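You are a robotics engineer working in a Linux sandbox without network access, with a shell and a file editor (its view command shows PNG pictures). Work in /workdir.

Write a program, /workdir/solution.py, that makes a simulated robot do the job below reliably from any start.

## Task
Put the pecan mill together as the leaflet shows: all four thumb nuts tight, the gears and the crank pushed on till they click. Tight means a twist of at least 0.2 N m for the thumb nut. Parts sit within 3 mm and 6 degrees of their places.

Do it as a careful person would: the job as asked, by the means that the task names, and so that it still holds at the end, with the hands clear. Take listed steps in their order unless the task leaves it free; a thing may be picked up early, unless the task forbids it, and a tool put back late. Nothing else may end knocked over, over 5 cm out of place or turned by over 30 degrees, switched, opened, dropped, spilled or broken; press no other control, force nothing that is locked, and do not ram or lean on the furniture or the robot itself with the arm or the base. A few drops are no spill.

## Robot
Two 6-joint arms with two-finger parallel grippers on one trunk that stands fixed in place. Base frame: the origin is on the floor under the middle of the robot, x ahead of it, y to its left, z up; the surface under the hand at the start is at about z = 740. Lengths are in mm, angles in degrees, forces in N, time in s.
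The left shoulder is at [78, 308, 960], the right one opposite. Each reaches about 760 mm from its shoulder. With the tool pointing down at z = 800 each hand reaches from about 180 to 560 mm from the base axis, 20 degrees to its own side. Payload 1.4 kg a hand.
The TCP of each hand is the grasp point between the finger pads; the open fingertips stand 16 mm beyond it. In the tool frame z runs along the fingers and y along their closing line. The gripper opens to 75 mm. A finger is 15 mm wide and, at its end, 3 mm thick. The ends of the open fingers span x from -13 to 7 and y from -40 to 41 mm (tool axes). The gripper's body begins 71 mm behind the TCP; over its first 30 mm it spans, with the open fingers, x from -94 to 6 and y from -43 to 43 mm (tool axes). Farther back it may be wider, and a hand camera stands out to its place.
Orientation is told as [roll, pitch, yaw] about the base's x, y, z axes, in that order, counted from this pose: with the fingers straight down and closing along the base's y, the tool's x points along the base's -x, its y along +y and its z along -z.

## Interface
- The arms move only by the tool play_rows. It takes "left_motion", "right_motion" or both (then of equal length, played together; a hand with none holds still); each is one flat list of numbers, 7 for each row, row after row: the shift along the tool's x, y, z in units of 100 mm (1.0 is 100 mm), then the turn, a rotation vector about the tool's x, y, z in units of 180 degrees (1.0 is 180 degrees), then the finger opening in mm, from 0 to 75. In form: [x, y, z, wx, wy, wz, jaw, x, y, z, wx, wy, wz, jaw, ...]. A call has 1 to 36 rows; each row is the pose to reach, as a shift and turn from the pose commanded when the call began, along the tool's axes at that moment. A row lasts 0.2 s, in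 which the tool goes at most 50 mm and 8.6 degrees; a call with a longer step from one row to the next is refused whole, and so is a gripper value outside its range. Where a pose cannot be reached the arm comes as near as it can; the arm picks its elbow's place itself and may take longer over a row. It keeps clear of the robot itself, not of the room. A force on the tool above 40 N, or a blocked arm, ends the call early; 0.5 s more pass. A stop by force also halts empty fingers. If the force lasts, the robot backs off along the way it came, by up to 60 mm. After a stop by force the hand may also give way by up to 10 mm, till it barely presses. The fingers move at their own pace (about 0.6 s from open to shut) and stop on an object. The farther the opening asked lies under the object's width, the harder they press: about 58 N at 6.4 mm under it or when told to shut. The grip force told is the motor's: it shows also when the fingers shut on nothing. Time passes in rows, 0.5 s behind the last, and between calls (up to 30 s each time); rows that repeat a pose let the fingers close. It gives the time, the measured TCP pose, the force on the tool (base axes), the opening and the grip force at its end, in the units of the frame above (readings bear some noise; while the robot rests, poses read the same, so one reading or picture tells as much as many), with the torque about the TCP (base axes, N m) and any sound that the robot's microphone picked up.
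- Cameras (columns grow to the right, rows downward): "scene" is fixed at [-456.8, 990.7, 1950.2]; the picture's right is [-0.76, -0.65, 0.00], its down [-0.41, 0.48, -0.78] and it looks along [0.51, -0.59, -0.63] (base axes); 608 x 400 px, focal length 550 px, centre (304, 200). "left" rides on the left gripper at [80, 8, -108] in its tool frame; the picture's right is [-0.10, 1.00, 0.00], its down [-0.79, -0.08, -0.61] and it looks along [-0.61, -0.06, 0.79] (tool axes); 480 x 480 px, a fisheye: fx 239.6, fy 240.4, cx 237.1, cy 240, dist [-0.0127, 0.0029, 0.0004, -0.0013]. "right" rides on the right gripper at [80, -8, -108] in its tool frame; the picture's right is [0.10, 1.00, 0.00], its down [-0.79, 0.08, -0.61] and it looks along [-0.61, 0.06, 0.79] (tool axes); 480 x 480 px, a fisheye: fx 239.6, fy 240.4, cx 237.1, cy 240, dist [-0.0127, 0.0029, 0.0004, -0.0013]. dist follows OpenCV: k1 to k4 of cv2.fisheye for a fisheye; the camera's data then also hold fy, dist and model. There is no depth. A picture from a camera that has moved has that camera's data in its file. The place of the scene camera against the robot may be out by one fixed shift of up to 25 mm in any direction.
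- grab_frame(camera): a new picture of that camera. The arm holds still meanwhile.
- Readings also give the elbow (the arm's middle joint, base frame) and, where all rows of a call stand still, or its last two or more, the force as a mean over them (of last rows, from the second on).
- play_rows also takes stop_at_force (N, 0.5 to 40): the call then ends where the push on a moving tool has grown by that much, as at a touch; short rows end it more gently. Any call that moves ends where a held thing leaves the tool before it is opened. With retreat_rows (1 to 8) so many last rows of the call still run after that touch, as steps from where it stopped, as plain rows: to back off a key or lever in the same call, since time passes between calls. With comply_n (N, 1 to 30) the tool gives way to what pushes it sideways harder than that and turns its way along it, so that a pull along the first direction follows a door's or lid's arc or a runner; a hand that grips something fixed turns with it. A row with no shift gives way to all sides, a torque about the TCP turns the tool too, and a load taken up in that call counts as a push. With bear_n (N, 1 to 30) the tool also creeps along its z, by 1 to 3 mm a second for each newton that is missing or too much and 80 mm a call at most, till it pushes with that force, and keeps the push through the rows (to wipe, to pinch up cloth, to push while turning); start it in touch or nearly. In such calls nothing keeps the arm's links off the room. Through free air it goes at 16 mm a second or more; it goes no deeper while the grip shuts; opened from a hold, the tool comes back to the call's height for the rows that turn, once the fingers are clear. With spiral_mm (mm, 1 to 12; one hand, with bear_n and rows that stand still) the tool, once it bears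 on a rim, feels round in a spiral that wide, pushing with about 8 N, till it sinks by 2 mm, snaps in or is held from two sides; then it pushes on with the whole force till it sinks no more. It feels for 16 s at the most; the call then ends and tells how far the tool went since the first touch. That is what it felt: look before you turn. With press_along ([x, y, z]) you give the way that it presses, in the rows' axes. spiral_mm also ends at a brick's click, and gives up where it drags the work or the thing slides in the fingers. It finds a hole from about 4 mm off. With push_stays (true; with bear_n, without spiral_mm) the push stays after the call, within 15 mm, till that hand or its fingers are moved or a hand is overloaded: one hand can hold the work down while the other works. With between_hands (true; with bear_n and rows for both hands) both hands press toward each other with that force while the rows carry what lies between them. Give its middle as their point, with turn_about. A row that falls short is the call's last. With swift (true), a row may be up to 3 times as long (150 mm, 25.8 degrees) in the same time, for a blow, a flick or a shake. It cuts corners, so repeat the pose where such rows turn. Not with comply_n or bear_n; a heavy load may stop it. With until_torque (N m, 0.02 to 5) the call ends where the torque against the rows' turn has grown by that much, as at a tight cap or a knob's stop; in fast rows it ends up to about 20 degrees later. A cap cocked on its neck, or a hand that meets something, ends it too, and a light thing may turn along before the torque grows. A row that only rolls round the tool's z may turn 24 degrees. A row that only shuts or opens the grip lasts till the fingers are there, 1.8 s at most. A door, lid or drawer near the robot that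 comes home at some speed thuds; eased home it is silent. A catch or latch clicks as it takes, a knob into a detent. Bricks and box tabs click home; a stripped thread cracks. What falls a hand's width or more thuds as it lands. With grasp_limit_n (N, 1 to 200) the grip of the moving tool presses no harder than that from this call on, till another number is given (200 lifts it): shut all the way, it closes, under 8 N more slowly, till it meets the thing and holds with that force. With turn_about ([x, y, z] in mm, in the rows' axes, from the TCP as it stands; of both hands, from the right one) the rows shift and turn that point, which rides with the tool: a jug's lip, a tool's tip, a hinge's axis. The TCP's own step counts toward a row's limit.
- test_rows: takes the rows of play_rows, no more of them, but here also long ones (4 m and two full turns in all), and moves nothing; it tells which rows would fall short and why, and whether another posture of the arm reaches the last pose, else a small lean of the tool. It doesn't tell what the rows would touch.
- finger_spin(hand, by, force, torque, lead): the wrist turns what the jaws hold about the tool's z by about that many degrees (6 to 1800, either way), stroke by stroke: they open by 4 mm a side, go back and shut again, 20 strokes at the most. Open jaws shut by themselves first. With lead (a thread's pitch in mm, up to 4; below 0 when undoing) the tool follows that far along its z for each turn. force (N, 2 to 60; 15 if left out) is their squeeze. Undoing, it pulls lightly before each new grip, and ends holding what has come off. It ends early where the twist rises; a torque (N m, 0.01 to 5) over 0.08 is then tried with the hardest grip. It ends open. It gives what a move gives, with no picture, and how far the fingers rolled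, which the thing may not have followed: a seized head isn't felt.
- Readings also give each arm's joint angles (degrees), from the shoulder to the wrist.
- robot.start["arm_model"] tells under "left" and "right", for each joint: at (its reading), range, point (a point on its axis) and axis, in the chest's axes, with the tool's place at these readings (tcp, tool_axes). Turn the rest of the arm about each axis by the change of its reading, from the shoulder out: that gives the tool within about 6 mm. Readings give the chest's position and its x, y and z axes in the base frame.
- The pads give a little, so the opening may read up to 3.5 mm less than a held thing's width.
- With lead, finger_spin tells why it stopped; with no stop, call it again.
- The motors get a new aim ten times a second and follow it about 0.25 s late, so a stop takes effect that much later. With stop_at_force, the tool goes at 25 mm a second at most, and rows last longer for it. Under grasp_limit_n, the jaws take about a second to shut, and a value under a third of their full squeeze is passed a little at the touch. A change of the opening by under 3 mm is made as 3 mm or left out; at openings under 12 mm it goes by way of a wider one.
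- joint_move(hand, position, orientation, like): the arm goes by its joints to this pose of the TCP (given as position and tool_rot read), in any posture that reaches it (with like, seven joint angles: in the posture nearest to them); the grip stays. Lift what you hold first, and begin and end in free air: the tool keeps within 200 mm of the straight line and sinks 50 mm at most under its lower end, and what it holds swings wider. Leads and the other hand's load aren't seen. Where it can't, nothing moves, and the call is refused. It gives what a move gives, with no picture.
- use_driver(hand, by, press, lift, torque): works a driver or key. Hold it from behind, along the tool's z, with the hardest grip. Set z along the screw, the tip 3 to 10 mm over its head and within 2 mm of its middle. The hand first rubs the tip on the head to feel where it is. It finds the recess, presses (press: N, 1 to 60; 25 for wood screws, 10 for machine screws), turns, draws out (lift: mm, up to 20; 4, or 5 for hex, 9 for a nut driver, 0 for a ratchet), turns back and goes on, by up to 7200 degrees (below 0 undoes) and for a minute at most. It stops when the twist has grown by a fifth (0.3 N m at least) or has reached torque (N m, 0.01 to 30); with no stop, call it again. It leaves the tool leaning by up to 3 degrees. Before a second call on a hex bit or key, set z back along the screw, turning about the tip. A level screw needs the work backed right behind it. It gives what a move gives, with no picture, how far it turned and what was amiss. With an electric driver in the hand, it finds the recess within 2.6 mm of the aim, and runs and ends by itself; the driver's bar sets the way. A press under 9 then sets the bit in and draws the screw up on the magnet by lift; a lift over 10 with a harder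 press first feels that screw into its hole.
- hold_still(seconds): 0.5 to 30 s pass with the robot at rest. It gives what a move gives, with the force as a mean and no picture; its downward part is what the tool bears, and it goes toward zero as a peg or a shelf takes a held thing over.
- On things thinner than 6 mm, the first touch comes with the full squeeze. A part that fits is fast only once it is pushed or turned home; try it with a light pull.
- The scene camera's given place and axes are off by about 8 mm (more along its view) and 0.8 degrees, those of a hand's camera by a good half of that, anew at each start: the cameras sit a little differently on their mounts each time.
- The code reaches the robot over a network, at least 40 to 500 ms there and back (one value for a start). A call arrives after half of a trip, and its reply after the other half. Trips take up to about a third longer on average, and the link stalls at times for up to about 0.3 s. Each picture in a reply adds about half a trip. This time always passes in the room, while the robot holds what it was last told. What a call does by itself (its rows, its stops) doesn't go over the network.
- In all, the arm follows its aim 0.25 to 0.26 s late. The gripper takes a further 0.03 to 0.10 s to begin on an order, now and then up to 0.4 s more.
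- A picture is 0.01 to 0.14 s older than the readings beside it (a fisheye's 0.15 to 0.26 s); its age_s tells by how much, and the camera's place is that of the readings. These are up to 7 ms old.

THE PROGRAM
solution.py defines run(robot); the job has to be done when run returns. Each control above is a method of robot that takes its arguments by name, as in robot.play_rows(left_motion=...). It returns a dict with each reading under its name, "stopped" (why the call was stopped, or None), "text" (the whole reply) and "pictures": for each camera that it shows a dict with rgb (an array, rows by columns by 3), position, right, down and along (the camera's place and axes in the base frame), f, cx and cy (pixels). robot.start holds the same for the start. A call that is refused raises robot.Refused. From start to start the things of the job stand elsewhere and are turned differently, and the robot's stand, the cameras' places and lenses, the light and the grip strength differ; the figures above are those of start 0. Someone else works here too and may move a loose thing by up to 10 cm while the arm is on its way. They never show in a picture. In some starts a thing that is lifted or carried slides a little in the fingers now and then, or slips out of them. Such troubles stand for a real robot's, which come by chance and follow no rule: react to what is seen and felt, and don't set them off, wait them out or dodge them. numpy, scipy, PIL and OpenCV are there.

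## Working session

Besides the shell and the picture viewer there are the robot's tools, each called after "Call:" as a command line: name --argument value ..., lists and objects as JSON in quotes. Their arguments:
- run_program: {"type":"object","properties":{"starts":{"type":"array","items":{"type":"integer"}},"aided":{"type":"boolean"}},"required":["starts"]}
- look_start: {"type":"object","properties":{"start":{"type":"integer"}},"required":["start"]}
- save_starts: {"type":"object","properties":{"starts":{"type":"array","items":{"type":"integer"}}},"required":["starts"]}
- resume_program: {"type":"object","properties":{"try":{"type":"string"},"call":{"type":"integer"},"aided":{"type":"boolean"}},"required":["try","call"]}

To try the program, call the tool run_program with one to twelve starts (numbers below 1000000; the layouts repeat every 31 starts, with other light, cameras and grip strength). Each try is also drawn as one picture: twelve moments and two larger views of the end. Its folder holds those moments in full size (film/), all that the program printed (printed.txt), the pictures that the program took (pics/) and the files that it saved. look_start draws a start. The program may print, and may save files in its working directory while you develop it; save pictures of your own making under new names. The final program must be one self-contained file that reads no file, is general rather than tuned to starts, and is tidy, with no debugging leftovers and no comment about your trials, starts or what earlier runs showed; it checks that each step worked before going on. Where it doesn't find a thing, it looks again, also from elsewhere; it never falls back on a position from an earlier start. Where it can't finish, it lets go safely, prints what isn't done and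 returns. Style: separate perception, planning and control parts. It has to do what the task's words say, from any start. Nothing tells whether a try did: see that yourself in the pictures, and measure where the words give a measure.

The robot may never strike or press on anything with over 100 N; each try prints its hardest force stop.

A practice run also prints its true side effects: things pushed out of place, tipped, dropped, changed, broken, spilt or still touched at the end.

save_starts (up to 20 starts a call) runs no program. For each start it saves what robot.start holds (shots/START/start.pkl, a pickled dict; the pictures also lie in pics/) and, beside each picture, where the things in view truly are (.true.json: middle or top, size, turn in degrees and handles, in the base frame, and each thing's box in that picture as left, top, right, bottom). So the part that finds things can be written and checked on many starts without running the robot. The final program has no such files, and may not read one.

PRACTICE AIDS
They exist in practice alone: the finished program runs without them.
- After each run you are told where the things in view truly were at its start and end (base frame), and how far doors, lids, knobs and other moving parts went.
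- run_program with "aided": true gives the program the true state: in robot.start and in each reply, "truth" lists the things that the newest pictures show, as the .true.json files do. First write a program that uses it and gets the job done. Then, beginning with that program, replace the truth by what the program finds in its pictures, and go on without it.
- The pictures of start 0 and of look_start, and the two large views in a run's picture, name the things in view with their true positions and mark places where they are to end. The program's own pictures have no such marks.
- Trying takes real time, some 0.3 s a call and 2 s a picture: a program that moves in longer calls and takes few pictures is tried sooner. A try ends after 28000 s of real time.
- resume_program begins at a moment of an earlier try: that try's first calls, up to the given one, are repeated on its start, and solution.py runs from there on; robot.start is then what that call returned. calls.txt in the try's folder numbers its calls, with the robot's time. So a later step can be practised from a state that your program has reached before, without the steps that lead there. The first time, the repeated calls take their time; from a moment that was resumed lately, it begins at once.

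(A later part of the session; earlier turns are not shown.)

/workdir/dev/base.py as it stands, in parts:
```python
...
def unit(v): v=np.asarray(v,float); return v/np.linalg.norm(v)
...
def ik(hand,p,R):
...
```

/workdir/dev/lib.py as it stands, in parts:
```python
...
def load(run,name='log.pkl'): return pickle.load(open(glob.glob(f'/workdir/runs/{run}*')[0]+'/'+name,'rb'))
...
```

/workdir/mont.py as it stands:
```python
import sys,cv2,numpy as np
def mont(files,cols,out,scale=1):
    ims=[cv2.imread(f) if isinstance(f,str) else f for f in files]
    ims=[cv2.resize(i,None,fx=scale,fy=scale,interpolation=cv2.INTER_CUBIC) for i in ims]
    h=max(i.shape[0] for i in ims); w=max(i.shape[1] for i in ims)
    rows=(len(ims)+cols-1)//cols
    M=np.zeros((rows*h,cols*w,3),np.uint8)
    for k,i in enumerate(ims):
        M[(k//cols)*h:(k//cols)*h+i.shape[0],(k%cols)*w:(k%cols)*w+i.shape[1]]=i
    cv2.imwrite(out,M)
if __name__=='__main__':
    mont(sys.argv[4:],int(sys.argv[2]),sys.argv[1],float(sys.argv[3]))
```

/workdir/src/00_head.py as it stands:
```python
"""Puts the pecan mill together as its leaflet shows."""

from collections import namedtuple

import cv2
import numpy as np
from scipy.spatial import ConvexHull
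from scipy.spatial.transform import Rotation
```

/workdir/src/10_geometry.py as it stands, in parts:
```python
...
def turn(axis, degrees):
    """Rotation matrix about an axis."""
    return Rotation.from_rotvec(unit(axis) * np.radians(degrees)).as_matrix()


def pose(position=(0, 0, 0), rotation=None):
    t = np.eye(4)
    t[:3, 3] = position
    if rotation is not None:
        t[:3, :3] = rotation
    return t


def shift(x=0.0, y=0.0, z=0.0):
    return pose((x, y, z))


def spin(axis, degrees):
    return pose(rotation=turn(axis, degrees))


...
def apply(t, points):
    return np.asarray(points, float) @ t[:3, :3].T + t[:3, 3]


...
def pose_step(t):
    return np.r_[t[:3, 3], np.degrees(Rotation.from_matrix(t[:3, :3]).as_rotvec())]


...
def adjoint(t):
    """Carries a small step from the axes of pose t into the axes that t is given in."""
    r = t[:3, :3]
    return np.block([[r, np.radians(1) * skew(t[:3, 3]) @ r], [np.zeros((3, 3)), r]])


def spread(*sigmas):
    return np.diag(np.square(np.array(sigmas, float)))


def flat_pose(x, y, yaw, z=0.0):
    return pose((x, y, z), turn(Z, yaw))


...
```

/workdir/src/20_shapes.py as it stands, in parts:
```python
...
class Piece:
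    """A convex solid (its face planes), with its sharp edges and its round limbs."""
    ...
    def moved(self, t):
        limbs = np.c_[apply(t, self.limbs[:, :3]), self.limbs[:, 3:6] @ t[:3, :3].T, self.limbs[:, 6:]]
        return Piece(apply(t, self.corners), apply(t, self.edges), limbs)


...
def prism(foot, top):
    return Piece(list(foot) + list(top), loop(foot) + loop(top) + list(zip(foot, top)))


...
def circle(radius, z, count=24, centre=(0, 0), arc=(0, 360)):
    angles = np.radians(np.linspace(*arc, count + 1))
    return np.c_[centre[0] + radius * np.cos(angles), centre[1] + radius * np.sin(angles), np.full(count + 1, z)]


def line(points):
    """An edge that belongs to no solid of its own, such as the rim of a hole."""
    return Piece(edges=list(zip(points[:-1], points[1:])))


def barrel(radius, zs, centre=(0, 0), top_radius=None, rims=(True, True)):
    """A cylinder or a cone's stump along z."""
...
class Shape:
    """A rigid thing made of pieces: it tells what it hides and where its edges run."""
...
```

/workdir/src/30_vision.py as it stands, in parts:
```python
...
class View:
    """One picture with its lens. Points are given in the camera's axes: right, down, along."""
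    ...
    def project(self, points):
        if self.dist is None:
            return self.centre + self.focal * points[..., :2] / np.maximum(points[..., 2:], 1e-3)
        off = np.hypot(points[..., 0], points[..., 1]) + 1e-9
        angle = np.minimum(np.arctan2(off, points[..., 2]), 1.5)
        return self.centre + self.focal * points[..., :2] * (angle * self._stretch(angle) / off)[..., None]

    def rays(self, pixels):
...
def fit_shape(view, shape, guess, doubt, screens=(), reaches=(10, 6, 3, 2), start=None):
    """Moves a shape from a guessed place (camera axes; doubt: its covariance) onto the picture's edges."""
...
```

```bash
cd /workdir; cat > src/25_parts.py <<'E'
# ---------------------------------------------------------------- the kit and the hand
# The mill's axes: origin on the bench under the rollers' gap, x along the mill, -y to its front, z up.

TABLE = 740.0
FLOOR, SILL, TOP, STUD_TOP = 5.0, 88.5, 148.5, 168.5
SLOT_Y, AXLE_X, AXLE_Z, PLATE = 44.0, 20.0, 113.5, 4.0
STUDS = [(x, y) for y in (44.0, -44.0) for x in (-74.0, 74.0)]
LEVEL = spin(X, 90)  # lays a z axis level, pointing to the front
SIGNS = (1, -1)


def frame_pieces():
    pieces = [box((-100, 100), (-76, 64), (2, FLOOR)), box((-40, 40), (-53, -35), (54.5, SILL)),
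              box((-40, 40), (35, 53), (FLOOR, SILL))]
    for i in SIGNS:
        pieces.append(box((i * 44, i * 50), (-35, 35), (FLOOR, TOP)))
        for j in SIGNS:
            pieces += [box((i * 40, i * 88), (j * 35, j * 53), (FLOOR, TOP)),
                       box((i * 34.7, i * 40), (j * 49.5, j * 53), (SILL, TOP)),
                       box((i * 34.7, i * 40), (j * 35, j * 38.5), (SILL, TOP))]
    return pieces + [barrel(2.7, (TOP, STUD_TOP), stud) for stud in STUDS]


def bearing_pieces(height, notched_on_top):
    z, sense = (height, -1) if notched_on_top else (0, 1)
    pieces = [box((-39, 39), (-5, 5), (0, height))]
    arc = circle(5.6, 0, 6, arc=(0, 180 * sense))
    for i in SIGNS:
        for j in SIGNS:
            pieces += [line(np.c_[i * AXLE_X + arc[:, 0], np.full(len(arc), 5 * j), z + arc[:, 1]]),
                       line([(i * AXLE_X + 5.6 * j, -5, z), (i * AXLE_X + 5.6 * j, 5, z)])]
    return pieces


def box_pieces():
    walls = [box((-35.5, 35.5), ys, (2, 42)) for ys in ((-41, -37.8), (54.8, 58))]
    walls += [box((i * 32.3, i * 35.5), (-37.8, 54.8), (2, 42)) for i in SIGNS]
    knob = [barrel(3.2, (41, 50), (0, 21)).moved(LEVEL), barrel(7.5, (50, 58.3), (0, 21)).moved(LEVEL)]
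    return [box((-35.5, 35.5), (-41, 58), (0, 2))] + walls + knob


def roller_pieces(crank_end):
    steps = [(18, -32.4, 32.4), (4.8, -53, -32.4), (7.5, 32.4, 36), (4.8, 36, 55), (3.9, 55, 73)]
    steps += [(2.9, 73, 90)] if crank_end else []
    return [barrel(radius, (a, b)).moved(LEVEL) for radius, a, b in steps]


def sheet(xs, ys, zs):
    """A thin slab, of which only the upper edges show."""
    slab = box(xs, ys, zs)
    return Piece(slab.corners, slab.edges[4:8])


def hopper_pieces():
    def strip(half, z):
        return np.array([(-half, -half, z), (half, -half, z), (half - 3.2, 3.2 - half, z), (3.2 - half, 3.2 - half, z)])

    walls = [prism(strip(29, PLATE), strip(39.1, 59.5)).moved(spin(Z, 90 * k)) for k in range(4)]
    holes = [line(circle(3.6, PLATE, 12, stud)) for stud in STUDS] + [line(circle(19.7, PLATE))]
    return [sheet((-88, 88), (-53, 53), (0, PLATE))] + walls + holes


def guard_pieces():
    bars = [sheet((-25, 25), (y - 2, y + 2), (0, 4)).moved(spin(Z, a)) for y in (-23, 0, 23) for a in (0, 90)]
    return [barrel(6.8, (27.5, 44.5)), barrel(2.9, (4, 27.5))] + bars


def lid_pieces():
    return [barrel(12, (25, 36)), barrel(6.4, (13, 25)), box((-41, 41), (-41, 41), (8.5, 13))]


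def gear_pieces():
    return [barrel(18.7, (0, 9)), barrel(9.9, (9, 20)), line(circle(3.9, 20, 12))]


def nut_pieces():
    return [barrel(12.8, (5, 17)), line(circle(2.8, 17, 12))]


def crank_pieces():
    return [barrel(6.5, (4.5, 29), (0, -59), 10.2, (True, False)), barrel(10.2, (29, 46), (0, -59), 7.8, (False, True)),
            barrel(10.6, (0, 16)), box((-6.3, 6.3), (-64, 0), (0.5, 4.5))]


# A finger's sections, in tool axes: z, its sloping back's x, its straight front's x, its thickness.
FINGER = [(15.5, -6, 5, 2.6), (8, -12.5, 6.5, 2.8), (0, -19.3, 7, 3.9), (-10, -25.7, 7, 5.4), (-20, -32.1, 7, 8.6),
          (-30, -40.6, 7, 13), (-40, -49.3, 7, 17.2), (-50, -61.1, 7, 21.3), (-60, -80, 7, 23.7)]


@lru_cache(maxsize=64)
def hand_shape(jaw):
    """The fingers at an opening and the gripper's body, as the hand's own camera sees them."""
    pieces = [Piece(box((-94, 7), (-50, 50), (-101, -62)).corners)]
    for side in SIGNS:
        rings = [np.array([(front, side * (jaw / 2 + relief), z), (front, side * (jaw / 2 + thick), z),
                           (back, side * (jaw / 2 + relief + 2), z), (back, side * (jaw / 2 + relief), z)])
                 for z, back, front, thick in FINGER for relief in [max(0, -20 - z) / 20]]
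        pieces += [Piece(np.vstack(pair)) for pair in zip(rings, rings[1:])]
        pieces += [line([r[1] for r in rings[:-1]]), line([r[3] for r in rings[:-2]]), line(rings[0][:2])]
    return Shape(pieces, 1.5)


FRAME = Shape(frame_pieces(), 4.0)
E
sed -i 's/^from collections import namedtuple/from collections import namedtuple\nfrom functools import lru_cache/' src/00_head.py
cat >> src/30_vision.py <<'E'


def silhouette(view, shape, place, scale=1.0, pieces=None):
    """The part of the picture that a shape covers, as a mask that is scaled down."""
    mask = np.zeros(tuple(np.round(view.size[::-1] * scale).astype(int)), np.uint8)
    for piece in shape.pieces if pieces is None else pieces:
        if len(piece.corners):
            points = apply(place, np.vstack([piece.corners, piece.edges.mean(axis=1)]))
            if points[:, 2].min() > 5:
                pixels = (view.project(points) + 0.5) * scale - 0.5
                cv2.fillConvexPoly(mask, cv2.convexHull(np.round(8 * pixels).astype(np.int32)), 1, shift=3)
    return mask


def swing(view, place, shape, by):
    """The place that a shape has if the camera is turned till it shows so many pixels farther."""
    ray = unit(apply(place, shape.centre))
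    aim = view.rays(view.project(ray) + by)
    return pose(rotation=Rotation.from_rotvec(np.cross(ray, aim)).as_matrix()) @ place


def slide_onto(view, shape, place, evidence, reach, scale=0.5):
    """Slides a shape across the picture to where it covers the most evidence (1 for it, -1 against it)."""
    mask = silhouette(view, shape, place, scale)
    x, y, w, h = cv2.boundingRect(mask)
    if not w:
        return place, 0.0
    pad = int(reach * scale)
    small = np.pad(cv2.resize(evidence, mask.shape[::-1], interpolation=cv2.INTER_AREA), pad)
    sums = cv2.matchTemplate(small[y:y + h + 2 * pad, x:x + w + 2 * pad], np.float32(mask[y:y + h, x:x + w]), cv2.TM_CCORR)
    _, best, _, at = cv2.minMaxLoc(sums)
    return swing(view, place, shape, (np.array(at) - pad) / scale), best / scale ** 2
E
cat > dev/k2.py <<'E'
from lib import *
from base import rot,ik,fk
def redness(v):
    r,g,b=np.moveaxis(v.rgb,2,0); return np.clip(((r-g)/(r+g+12)-0.25)*10,-1,1).astype(np.float32)
def cdoubt(g,t,a): A=adjoint(inv(g)); return A@spread(t,t,t,a,a,a)@A.T
def calib(l):
    v=View(l['pic']); g=inv(v.told)@pose(*l['read']); f=fit_shape(v,hand_shape(75),g,cdoubt(g,3.5,.3),reaches=(14,10,6,3,2)); return f.place
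def framefit(v,g,sc):
    ev=redness(v); H=cv2.dilate(silhouette(v,sc[0][0],sc[0][1]),np.ones((3,3))); ev[H>0]=0; best=None
    for roll in (0,-4,4):
        p,_=slide_onto(v,FRAME,pose(rotation=turn(g[:3,3],roll))@g,ev,50)
        f=fit_shape(v,FRAME,g,cdoubt(g,20,5),sc,reaches=(12,8,5,3,2,2),start=p)
        if best is None or f.score>best.score: best=f
    return best
if __name__=='__main__':
  out={}
  for r,W in (('008_start28',flat_pose(454,3,-91,740)@shift(0,6,0)),('008_start34',flat_pose(455,20,-90,740)@shift(0,6,0))):
    log,steps=load(r); C={l['hand']:calib(l) for l in log if l['tag']=='start'}; res=[]
    for l in log:
        if l['tag']=='start': continue
        v=View(l['pic']); c=C[l['hand']]; T=pose(*l['read']); g=c@inv(T)@W
        f=framefit(v,g,[(hand_shape(75),c,1.5)]); Tt=W@inv(f.place)@c
        res.append(dict(tag=l['tag'],hand=l['hand'],T=T,Tt=Tt,score=f.score,count=f.count,cmd=l['cmd'],info=f.info,place=f.place,c=c,W=W))
    out[r]=res; print(np.array([x['score'] for x in res]))
    for x in res[:24]:
        print(x['tag'],pose_step(inv(x['T'])@x['Tt']),ik(x['hand'],x['Tt'][:3,3],x['Tt'][:3,:3])-ik(x['hand'],x['T'][:3,3],x['T'][:3,:3]),round(x['score'],2))
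  pickle.dump(out,open('dev/k2.pkl','wb'))
E
time python3 dev/k2.py
```

```text
[0.7  0.7  0.7  0.69 0.69 0.68 0.68 0.68 0.7  0.71 0.71 0.68 0.72 0.7  0.69 0.7  0.68 0.69 0.7  0.68 0.7  0.67 0.72 0.68 0.66 0.69 0.66 0.64 0.67 0.72 0.68
 0.71 0.64 0.65 0.68 0.69 0.69 0.71 0.65 0.69 0.62 0.61 0.67 0.7  0.64 0.66 0.74 0.65 0.69 0.68 0.7  0.68 0.73 0.64 0.69 0.74 0.69 0.75 0.67 0.64 0.64 0.65
 0.66 0.67 0.68 0.66 0.74 0.66 0.62 0.67 0.7  0.73 0.67 0.76 0.71 0.75 0.73 0.67 0.72 0.69 0.67 0.74 0.68 0.76]
j0 [ 0.51  1.38 -0.34  0.87 -1.28 -0.59] [ 0.73 -1.    1.72 -1.79  1.41 -0.06] 0.7
j0 [ 1.03  3.97 -0.88  0.58 -1.25 -1.  ] [ 1.04 -1.04  1.72 -1.73  1.26 -0.19] 0.7
j0 [ 0.82  3.67 -1.36  0.76 -1.24 -0.61] [ 1.03 -1.05  1.62 -1.58  1.44  0.19] 0.7
j0 [ 0.63  0.52 -0.46  0.77 -1.22 -0.51] [ 0.56 -1.04  1.76 -1.75  1.22 -0.12] 0.69
j1 [ 0.78  2.47 -0.82  0.81 -1.25 -0.67] [ 0.87 -1.04  1.7  -1.7   1.38  0.  ] 0.69
j1 [ 1.11  2.87 -0.05  0.83 -1.14 -0.66] [ 0.92 -0.89  1.65 -1.68  1.42  0.06] 0.68
j1 [ 1.57  2.55 -0.22  0.73 -1.08 -0.73] [ 0.87 -0.97  1.77 -1.68  1.34 -0.07] 0.68
j1 [ 0.67  2.18 -1.05  0.64 -1.32 -0.7 ] [ 0.78 -1.14  1.81 -1.8   1.23 -0.13] 0.68
j2 [ 0.82  2.19 -0.8   0.89 -1.3  -0.55] [ 0.87 -1.08  1.73 -1.72  1.47  0.12] 0.7
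j2 [ 1.06  2.22 -0.45  0.64 -1.25 -0.66] [ 0.78 -1.08  1.85 -1.83  1.19 -0.08] 0.71
j2 [ 0.95  3.03 -0.73  0.81 -1.19 -0.81] [ 0.96 -0.99  1.69 -1.66  1.49 -0.08] 0.71
j2 [ 0.65  3.23 -1.13  0.76 -1.27 -0.75] [ 0.97 -1.05  1.66 -1.66  1.43 -0.01] 0.68
j3 [ 0.38  1.73 -0.51  0.76 -1.32 -0.53] [ 0.73 -1.06  1.73 -1.8   1.29  0.01] 0.72
j3 [ 1.    2.27 -0.84  0.72 -1.31 -0.72] [ 0.83 -1.16  1.9  -1.85  1.31 -0.1 ] 0.7
j3 [ 0.94  2.4  -1.04  0.77 -1.15 -0.74] [ 0.85 -1.    1.65 -1.59  1.39 -0.1 ] 0.69
j3 [ 0.38  3.44 -0.71  0.8  -1.29 -0.74] [ 1.01 -0.94  1.57 -1.69  1.48  0.03] 0.7
j4 [ 0.74  2.93 -1.16  0.53 -1.29 -0.65] [ 0.84 -1.09  1.77 -1.77  1.13 -0.07] 0.68
j4 [ 0.8   2.06 -0.8   0.78 -1.24 -0.76] [ 0.82 -1.06  1.73 -1.71  1.35 -0.15] 0.69
j4 [ 0.64  1.86 -0.2   1.08 -1.14 -0.69] [ 0.88 -0.87  1.49 -1.53  1.66  0.03] 0.7
j4 [ 0.85  2.46 -0.41  0.63 -1.13 -0.68] [ 0.79 -0.94  1.61 -1.63  1.17 -0.07] 0.68
j5 [ 0.65  2.46 -0.37  0.72 -1.18 -0.79] [ 0.85 -0.86  1.47 -1.56  1.34 -0.13] 0.7
j5 [ 0.68  1.96 -0.38  0.79 -1.22 -0.55] [ 0.78 -0.97  1.66 -1.71  1.35  0.04] 0.67
j5 [ 0.48  2.02 -0.44  0.77 -1.2  -0.42] [ 0.73 -0.98  1.67 -1.73  1.26  0.13] 0.72
j5 [ 0.83  2.2  -0.69  0.68 -1.2  -0.76] [ 0.78 -1.04  1.72 -1.71  1.22 -0.17] 0.68
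[0.73 0.72 0.72 0.72 0.71 0.71 0.72 0.71 0.72 0.72 0.73 0.71 0.72 0.71 0.71 0.72 0.72 0.72 0.72 0.73 0.71 0.72 0.71 0.71 0.65 0.64 0.64 0.63 0.68 0.74 0.7
 0.77 0.64 0.64 0.68 0.72 0.71 0.75 0.66 0.7  0.61 0.63 0.63 0.74 0.62 0.69 0.76 0.7  0.7  0.68 0.77 0.71 0.75 0.63 0.72 0.76 0.7  0.78 0.7  0.68 0.67 0.69
 0.69 0.7  0.74 0.67 0.77 0.69 0.67 0.69 0.67 0.76 0.69 0.77 0.73 0.77 0.74 0.68 0.73 0.7  0.72 0.74 0.68 0.79]
j0 [-0.13  8.55 -4.01  0.36 -3.02  1.29] [ 1.54 -2.59  3.6  -3.8   1.66  2.35] 0.73
j0 [ 0.34  9.43 -4.39  0.29 -3.07  1.14] [ 1.67 -2.73  3.8  -3.9   1.66  2.3 ] 0.72
j0 [ 0.06  8.35 -4.08  0.23 -3.    1.28] [ 1.46 -2.65  3.71 -3.86  1.49  2.27] 0.72
j0 [-0.18  7.49 -4.28  0.32 -3.    1.37] [ 1.36 -2.66  3.66 -3.79  1.52  2.27] 0.72
j1 [ 0.4   8.02 -3.17  0.36 -3.04  1.37] [ 1.43 -2.63  3.92 -4.11  1.55  2.36] 0.71
j1 [ 0.03  7.91 -3.69  0.4  -3.02  1.38] [ 1.44 -2.6   3.73 -3.9   1.62  2.36] 0.71
j1 [ 0.15  8.89 -4.69  0.33 -3.01  1.31] [ 1.61 -2.71  3.69 -3.75  1.72  2.4 ] 0.72
j1 [ 0.38  8.49 -4.2   0.42 -3.    1.4 ] [ 1.56 -2.69  3.77 -3.83  1.74  2.47] 0.71
j2 [-0.15  7.74 -3.51  0.38 -3.1   1.5 ] [ 1.43 -2.6   3.64 -3.9   1.58  2.48] 0.72
j2 [-0.99  7.56 -4.94  0.37 -3.19  1.46] [ 1.38 -2.75  3.61 -3.83  1.61  2.37] 0.72
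j2 [-0.87  9.21 -5.1   0.19 -3.22  1.17] [ 1.56 -2.8   3.82 -4.04  1.6   2.2 ] 0.73
j2 [-0.02  7.75 -4.05  0.39 -3.02  1.51] [ 1.41 -2.67  3.76 -3.88  1.63  2.45] 0.71
j3 [ 0.61  8.5  -3.94  0.42 -3.05  1.36] [ 1.57 -2.76  3.83 -3.87  1.68  2.48] 0.72
j3 [ 0.6   9.11 -3.84  0.36 -3.08  1.27] [ 1.64 -2.73  3.93 -4.03  1.7   2.42] 0.71
j3 [ 0.1   9.5  -4.96  0.31 -3.08  1.21] [ 1.67 -2.75  3.81 -3.9   1.73  2.34] 0.71
j3 [-0.17  7.71 -4.55  0.27 -3.1   1.41] [ 1.37 -2.78  3.82 -3.94  1.51  2.31] 0.72
j4 [ 0.01  8.31 -4.61  0.29 -3.06  1.54] [ 1.49 -2.7   3.77 -3.87  1.56  2.44] 0.72
j4 [-0.05  7.88 -4.41  0.35 -3.08  1.35] [ 1.44 -2.73  3.79 -3.9   1.61  2.3 ] 0.72
j4 [-0.15  7.6  -4.06  0.41 -3.09  1.14] [ 1.4  -2.75  3.78 -3.93  1.65  2.2 ] 0.72
j4 [ 0.04  8.3  -4.28  0.27 -3.04  1.35] [ 1.46 -2.71  3.76 -3.88  1.53  2.35] 0.73
j5 [ 0.25  8.61 -4.31  0.21 -3.1   1.24] [ 1.55 -2.7   3.74 -3.89  1.66  2.31] 0.71
j5 [ 0.05  8.49 -4.35  0.34 -3.12  1.39] [ 1.52 -2.77  3.85 -3.97  1.65  2.43] 0.72
j5 [-0.38  8.53 -4.08  0.45 -3.07  1.38] [ 1.5  -2.69  3.79 -3.96  1.59  2.41] 0.71
j5 [ 0.16  8.75 -4.48  0.34 -3.1   1.29] [ 1.55 -2.8   3.89 -3.97  1.62  2.36] 0.71
real	0m43.614s
user	1m22.418s
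sys	0m3.748s
```

```bash
cd /workdir && ls -la . src dev runs && wc -l src/* dev/*.py
```

```text
.:
total 64
drwxr-xr-x  9 agent agent 4096 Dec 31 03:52 .
drwxr-xr-x 22 root  root  4096 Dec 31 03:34 ..
drwxr-xr-x  2 agent agent 4096 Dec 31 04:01 dev
-rw-r--r--  1 agent agent  716 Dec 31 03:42 loc.py
-rw-r--r--  1 agent agent  592 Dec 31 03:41 mont.py
drwxr-xr-x  2 agent agent 4096 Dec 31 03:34 pics
drwxr-xr-x  9 agent agent 4096 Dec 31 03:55 runs
drwxr-xr-x 42 agent agent 4096 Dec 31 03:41 shots
-rw-r--r--  1 agent agent 5066 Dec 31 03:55 solution.py
drwxr-xr-x  2 agent agent 4096 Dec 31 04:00 src
drwxr-xr-x  3 agent agent 4096 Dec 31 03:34 start0
-rw-r--r--  1 agent agent  788 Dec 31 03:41 tab.py
-rw-r--r--  1 agent agent  762 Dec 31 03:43 tab2.py
drwxr-xr-x  2 agent agent 4096 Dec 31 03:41 v

dev:
total 264
drwxr-xr-x 2 agent agent   4096 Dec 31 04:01 .
drwxr-xr-x 9 agent agent   4096 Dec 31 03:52 ..
-rw-r--r-- 1 agent agent   3700 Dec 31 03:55 base.py
-rw-r--r-- 1 agent agent   1292 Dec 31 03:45 cam.py
-rw-r--r-- 1 agent agent   1902 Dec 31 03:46 e1.py
-rw-r--r-- 1 agent agent   1524 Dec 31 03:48 e2.py
-rw-r--r-- 1 agent agent   1366 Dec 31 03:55 e3.py
-rw-r--r-- 1 agent agent    824 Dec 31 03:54 f1.py
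-rw-r--r-- 1 agent agent    751 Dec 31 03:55 f2.pkl
-rw-r--r-- 1 agent agent   2033 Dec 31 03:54 f2.py
-rw-r--r-- 1 agent agent    292 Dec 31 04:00 k1.py
-rw-r--r-- 1 agent agent 174386 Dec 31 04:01 k2.pkl
-rw-r--r-- 1 agent agent   1632 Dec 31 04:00 k2.py
-rw-r--r-- 1 agent agent   4124 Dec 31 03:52 lib.py
-rw-r--r-- 1 agent agent   1562 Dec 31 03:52 m1.pkl
-rw-r--r-- 1 agent agent   1217 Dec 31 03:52 m1.py
-rw-r--r-- 1 agent agent   2168 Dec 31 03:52 m2.pkl
-rw-r--r-- 1 agent agent   1477 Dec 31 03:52 m2.py
-rw-r--r-- 1 agent agent   4951 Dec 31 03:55 m3.py
-rw-r--r-- 1 agent agent    340 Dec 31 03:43 t1.py
-rw-r--r-- 1 agent agent    570 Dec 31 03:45 t2.py
-rw-r--r-- 1 agent agent    735 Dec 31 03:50 t3.py

runs:
total 36
drwxr-xr-x 9 agent agent 4096 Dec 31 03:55 .
drwxr-xr-x 9 agent agent 4096 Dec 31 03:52 ..
drwxr-xr-x 3 agent agent 4096 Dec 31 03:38 002_start1
drwxr-xr-x 4 agent agent 4096 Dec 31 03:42 004_start14
drwxr-xr-x 4 agent agent 4096 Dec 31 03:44 005_start14
drwxr-xr-x 4 agent agent 4096 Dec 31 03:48 006_start28
drwxr-xr-x 4 agent agent 4096 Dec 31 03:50 007_start28
drwxr-xr-x 4 agent agent 4096 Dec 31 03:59 008_start28
drwxr-xr-x 4 agent agent 4096 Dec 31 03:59 008_start34

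src:
total 40
drwxr-xr-x 2 agent agent 4096 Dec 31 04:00 .
drwxr-xr-x 9 agent agent 4096 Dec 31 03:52 ..
-rw-r--r-- 1 agent agent  238 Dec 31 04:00 00_head.py
-rw-r--r-- 1 agent agent 2034 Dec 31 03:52 10_geometry.py
-rw-r--r-- 1 agent agent 5752 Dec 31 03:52 20_shapes.py
-rw-r--r-- 1 agent agent 4550 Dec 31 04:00 25_parts.py
-rw-r--r-- 1 agent agent 7970 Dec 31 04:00 30_vision.py
    9 src/00_head.py
   86 src/10_geometry.py
  112 src/20_shapes.py
  103 src/25_parts.py
  153 src/30_vision.py
   66 dev/base.py
   23 dev/cam.py
   30 dev/e1.py
   25 dev/e2.py
   24 dev/e3.py
   15 dev/f1.py
   35 dev/f2.py
    7 dev/k1.py
   27 dev/k2.py
   61 dev/lib.py
   20 dev/m1.py
   22 dev/m2.py
   64 dev/m3.py
    7 dev/t1.py
   10 dev/t2.py
    9 dev/t3.py
  908 total
```

```bash
cd /workdir && cat src/00_head.py src/10_geometry.py src/20_shapes.py
```

```text
"""Puts the pecan mill together as its leaflet shows."""

from collections import namedtuple
from functools import lru_cache

import cv2
import numpy as np
from scipy.spatial import ConvexHull
from scipy.spatial.transform import Rotation
# ---------------------------------------------------------------- geometry

X, Y, Z = np.eye(3)


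def unit(v):
    v = np.asarray(v, float)
    return v / (np.linalg.norm(v, axis=-1, keepdims=True) + 1e-12)


def turn(axis, degrees):
    """Rotation matrix about an axis."""
    return Rotation.from_rotvec(unit(axis) * np.radians(degrees)).as_matrix()


def pose(position=(0, 0, 0), rotation=None):
    t = np.eye(4)
    t[:3, 3] = position
    if rotation is not None:
        t[:3, :3] = rotation
    return t


def shift(x=0.0, y=0.0, z=0.0):
    return pose((x, y, z))


def spin(axis, degrees):
    return pose(rotation=turn(axis, degrees))


def inv(t):
    return pose(-t[:3, :3].T @ t[:3, 3], t[:3, :3].T)


def apply(t, points):
    return np.asarray(points, float) @ t[:3, :3].T + t[:3, 3]


def step_pose(step):
    """Pose from six numbers: a shift in mm and a rotation vector in degrees."""
    return pose(step[:3], Rotation.from_rotvec(np.radians(step[3:])).as_matrix())


def pose_step(t):
    return np.r_[t[:3, 3], np.degrees(Rotation.from_matrix(t[:3, :3]).as_rotvec())]


def gap(a, b):
    """Distance and angle between two poses."""
    step = pose_step(inv(a) @ b)
    return np.linalg.norm(step[:3]), np.linalg.norm(step[3:])


def blend(a, b, share):
    return a @ step_pose(pose_step(inv(a) @ b) * share)


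def skew(v):
    return np.array([[0, -v[2], v[1]], [v[2], 0, -v[0]], [-v[1], v[0], 0]])


def adjoint(t):
    """Carries a small step from the axes of pose t into the axes that t is given in."""
    r = t[:3, :3]
    return np.block([[r, np.radians(1) * skew(t[:3, 3]) @ r], [np.zeros((3, 3)), r]])


def spread(*sigmas):
    return np.diag(np.square(np.array(sigmas, float)))


def flat_pose(x, y, yaw, z=0.0):
    return pose((x, y, z), turn(Z, yaw))


def yaw_of(t):
    return np.degrees(np.arctan2(t[1, 0] - t[0, 1], t[0, 0] + t[1, 1]))


def heading(v):
    return np.degrees(np.arctan2(v[1], v[0]))


def wrap(degrees, period=360.0):
    return (degrees + period / 2) % period - period / 2
# ---------------------------------------------------------------- shapes

class Piece:
    """A convex solid (its face planes), with its sharp edges and its round limbs."""

    def __init__(self, corners=None, edges=(), limbs=()):
        self.corners = np.zeros((0, 3)) if corners is None else np.array(corners, float)
        self.edges = np.array(edges, float).reshape(-1, 2, 3)
        self.limbs = np.array(limbs, float).reshape(-1, 8)

    def planes(self):
        faces = ConvexHull(self.corners).equations
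        return faces[np.unique(faces.round(4) + 0.0, axis=0, return_index=True)[1]]

    def moved(self, t):
        limbs = np.c_[apply(t, self.limbs[:, :3]), self.limbs[:, 3:6] @ t[:3, :3].T, self.limbs[:, 6:]]
        return Piece(apply(t, self.corners), apply(t, self.edges), limbs)


def loop(points):
    return list(zip(points, np.roll(points, -1, axis=0)))


def prism(foot, top):
    return Piece(list(foot) + list(top), loop(foot) + loop(top) + list(zip(foot, top)))


def box(xs, ys, zs):
    plan = [(xs[0], ys[0]), (xs[1], ys[0]), (xs[1], ys[1]), (xs[0], ys[1])]
    return prism(*[[(x, y, z) for x, y in plan] for z in zs])


def circle(radius, z, count=24, centre=(0, 0), arc=(0, 360)):
    angles = np.radians(np.linspace(*arc, count + 1))
    return np.c_[centre[0] + radius * np.cos(angles), centre[1] + radius * np.sin(angles), np.full(count + 1, z)]


def line(points):
    """An edge that belongs to no solid of its own, such as the rim of a hole."""
    return Piece(edges=list(zip(points[:-1], points[1:])))


def barrel(radius, zs, centre=(0, 0), top_radius=None, rims=(True, True)):
    """A cylinder or a cone's stump along z."""
    radii = (radius, radius if top_radius is None else top_radius)
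    count = int(np.clip(3 * max(radii), 12, 48))
    edges = [e for r, z, rim in zip(radii, zs, rims) if rim for e in line(circle(r, z, count, centre)).edges]
    rungs = max(1, round(abs(zs[1] - zs[0]) / 3))
    slope = (radii[1] - radii[0]) / (zs[1] - zs[0])
    limbs = [(*centre, zs[0] + (zs[1] - zs[0]) * s, 0, 0, 1, radii[0] + (radii[1] - radii[0]) * s, slope)
             for s in (np.arange(rungs) + 0.5) / rungs]
    return Piece(np.vstack([circle(r, z, 12, centre)[:-1] for r, z in zip(radii, zs)]), edges, limbs)


class Shape:
    """A rigid thing made of pieces: it tells what it hides and where its edges run."""

    def __init__(self, pieces, pitch=3.0):
        self.pieces = pieces
        solids = [p.planes() for p in pieces if len(p.corners)]
        self.planes = np.vstack(solids)
        self.first = np.cumsum([0] + [len(s) for s in solids[:-1]])
        self.corners = np.vstack([p.corners for p in pieces])
        self.centre = (self.corners.min(0) + self.corners.max(0)) / 2
        self.radius = np.linalg.norm(self.corners - self.centre, axis=1).max()
        self.limbs = np.vstack([p.limbs for p in pieces])
        self.edges = np.vstack([p.edges for p in pieces])
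        spans = self.edges[:, 1] - self.edges[:, 0]
        counts = np.maximum(1, np.round(np.linalg.norm(spans, axis=1) / pitch)).astype(int)
        index = np.repeat(np.arange(len(counts)), counts)
        share = np.concatenate([(np.arange(n) + 0.5) / n for n in counts])
        points, tangents = self.edges[index, 0] + spans[index] * share[:, None], unit(spans[index])
        marks = np.concatenate([np.full(len(p.edges), not len(p.corners)) for p in pieces])[index]
        keep = marks | self._creased(points, tangents)
        self.points, self.tangents, self.index, self.share = points[keep], tangents[keep], index[keep], share[keep]

    def _creased(self, points, tangents):
        """False where an edge is buried in another piece or lies flush with it."""
        u = unit(np.cross(tangents, (0.31, 0.57, 0.76)))
        v = np.cross(tangents, u)
        angles = np.linspace(0, 2 * np.pi, 24, endpoint=False)
        filled = np.mean([self.depth(points + 0.3 * (np.cos(a) * u + np.sin(a) * v)) < 1e-6 for a in angles], axis=0)
        return (abs(filled - 0.5) > 0.05) & (filled < 0.93)

    def depth(self, points):
        """About the distance of points from the shape; below zero inside."""
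        heights = points @ self.planes[:, :3].T + self.planes[:, 3]
        return np.maximum.reduceat(heights, self.first, axis=1).min(axis=1)

    def hides(self, points, eye, margin=-0.15):
        """Which points lie behind the shape, grown by the margin, as seen from the eye."""
        there = points @ self.planes[:, :3].T + self.planes[:, 3] - margin
        here = self.planes[:, :3] @ eye + self.planes[:, 3] - margin
        rate = there - here
        cut = -here / np.where(abs(rate) < 1e-9, 1e-9, rate)
        enter = np.maximum.reduceat(np.where(rate < 0, cut, 0.0), self.first, axis=1)
        leave = np.minimum.reduceat(np.where(rate >= 0, cut, 1.0), self.first, axis=1)
        return (np.maximum(enter, 0) < np.minimum(leave, 1)).any(axis=1)

    def outline(self, eye):
        """Points and tangents of all edges and limbs, for an eye given in the shape's axes."""
        centre, axis, radius, slope = np.split(self.limbs, [3, 6, 7], axis=1)
        along = np.sum((eye - centre) * axis, axis=1, keepdims=True)
        across = eye - centre - along * axis
        cosine = (radius + slope * along) / (np.linalg.norm(across, axis=1, keepdims=True) + 1e-9)
        seen = abs(cosine[:, 0]) < 0.95
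        points, tangents = [self.points], [self.tangents]
        for side in (1, -1):
            out = cosine * unit(across) + side * np.sqrt(np.maximum(0, 1 - cosine ** 2)) * np.cross(axis, unit(across))
            points.append((centre + radius * out)[seen])
            tangents.append(unit(axis + slope * out)[seen])
        return np.vstack(points), np.vstack(tangents)
```

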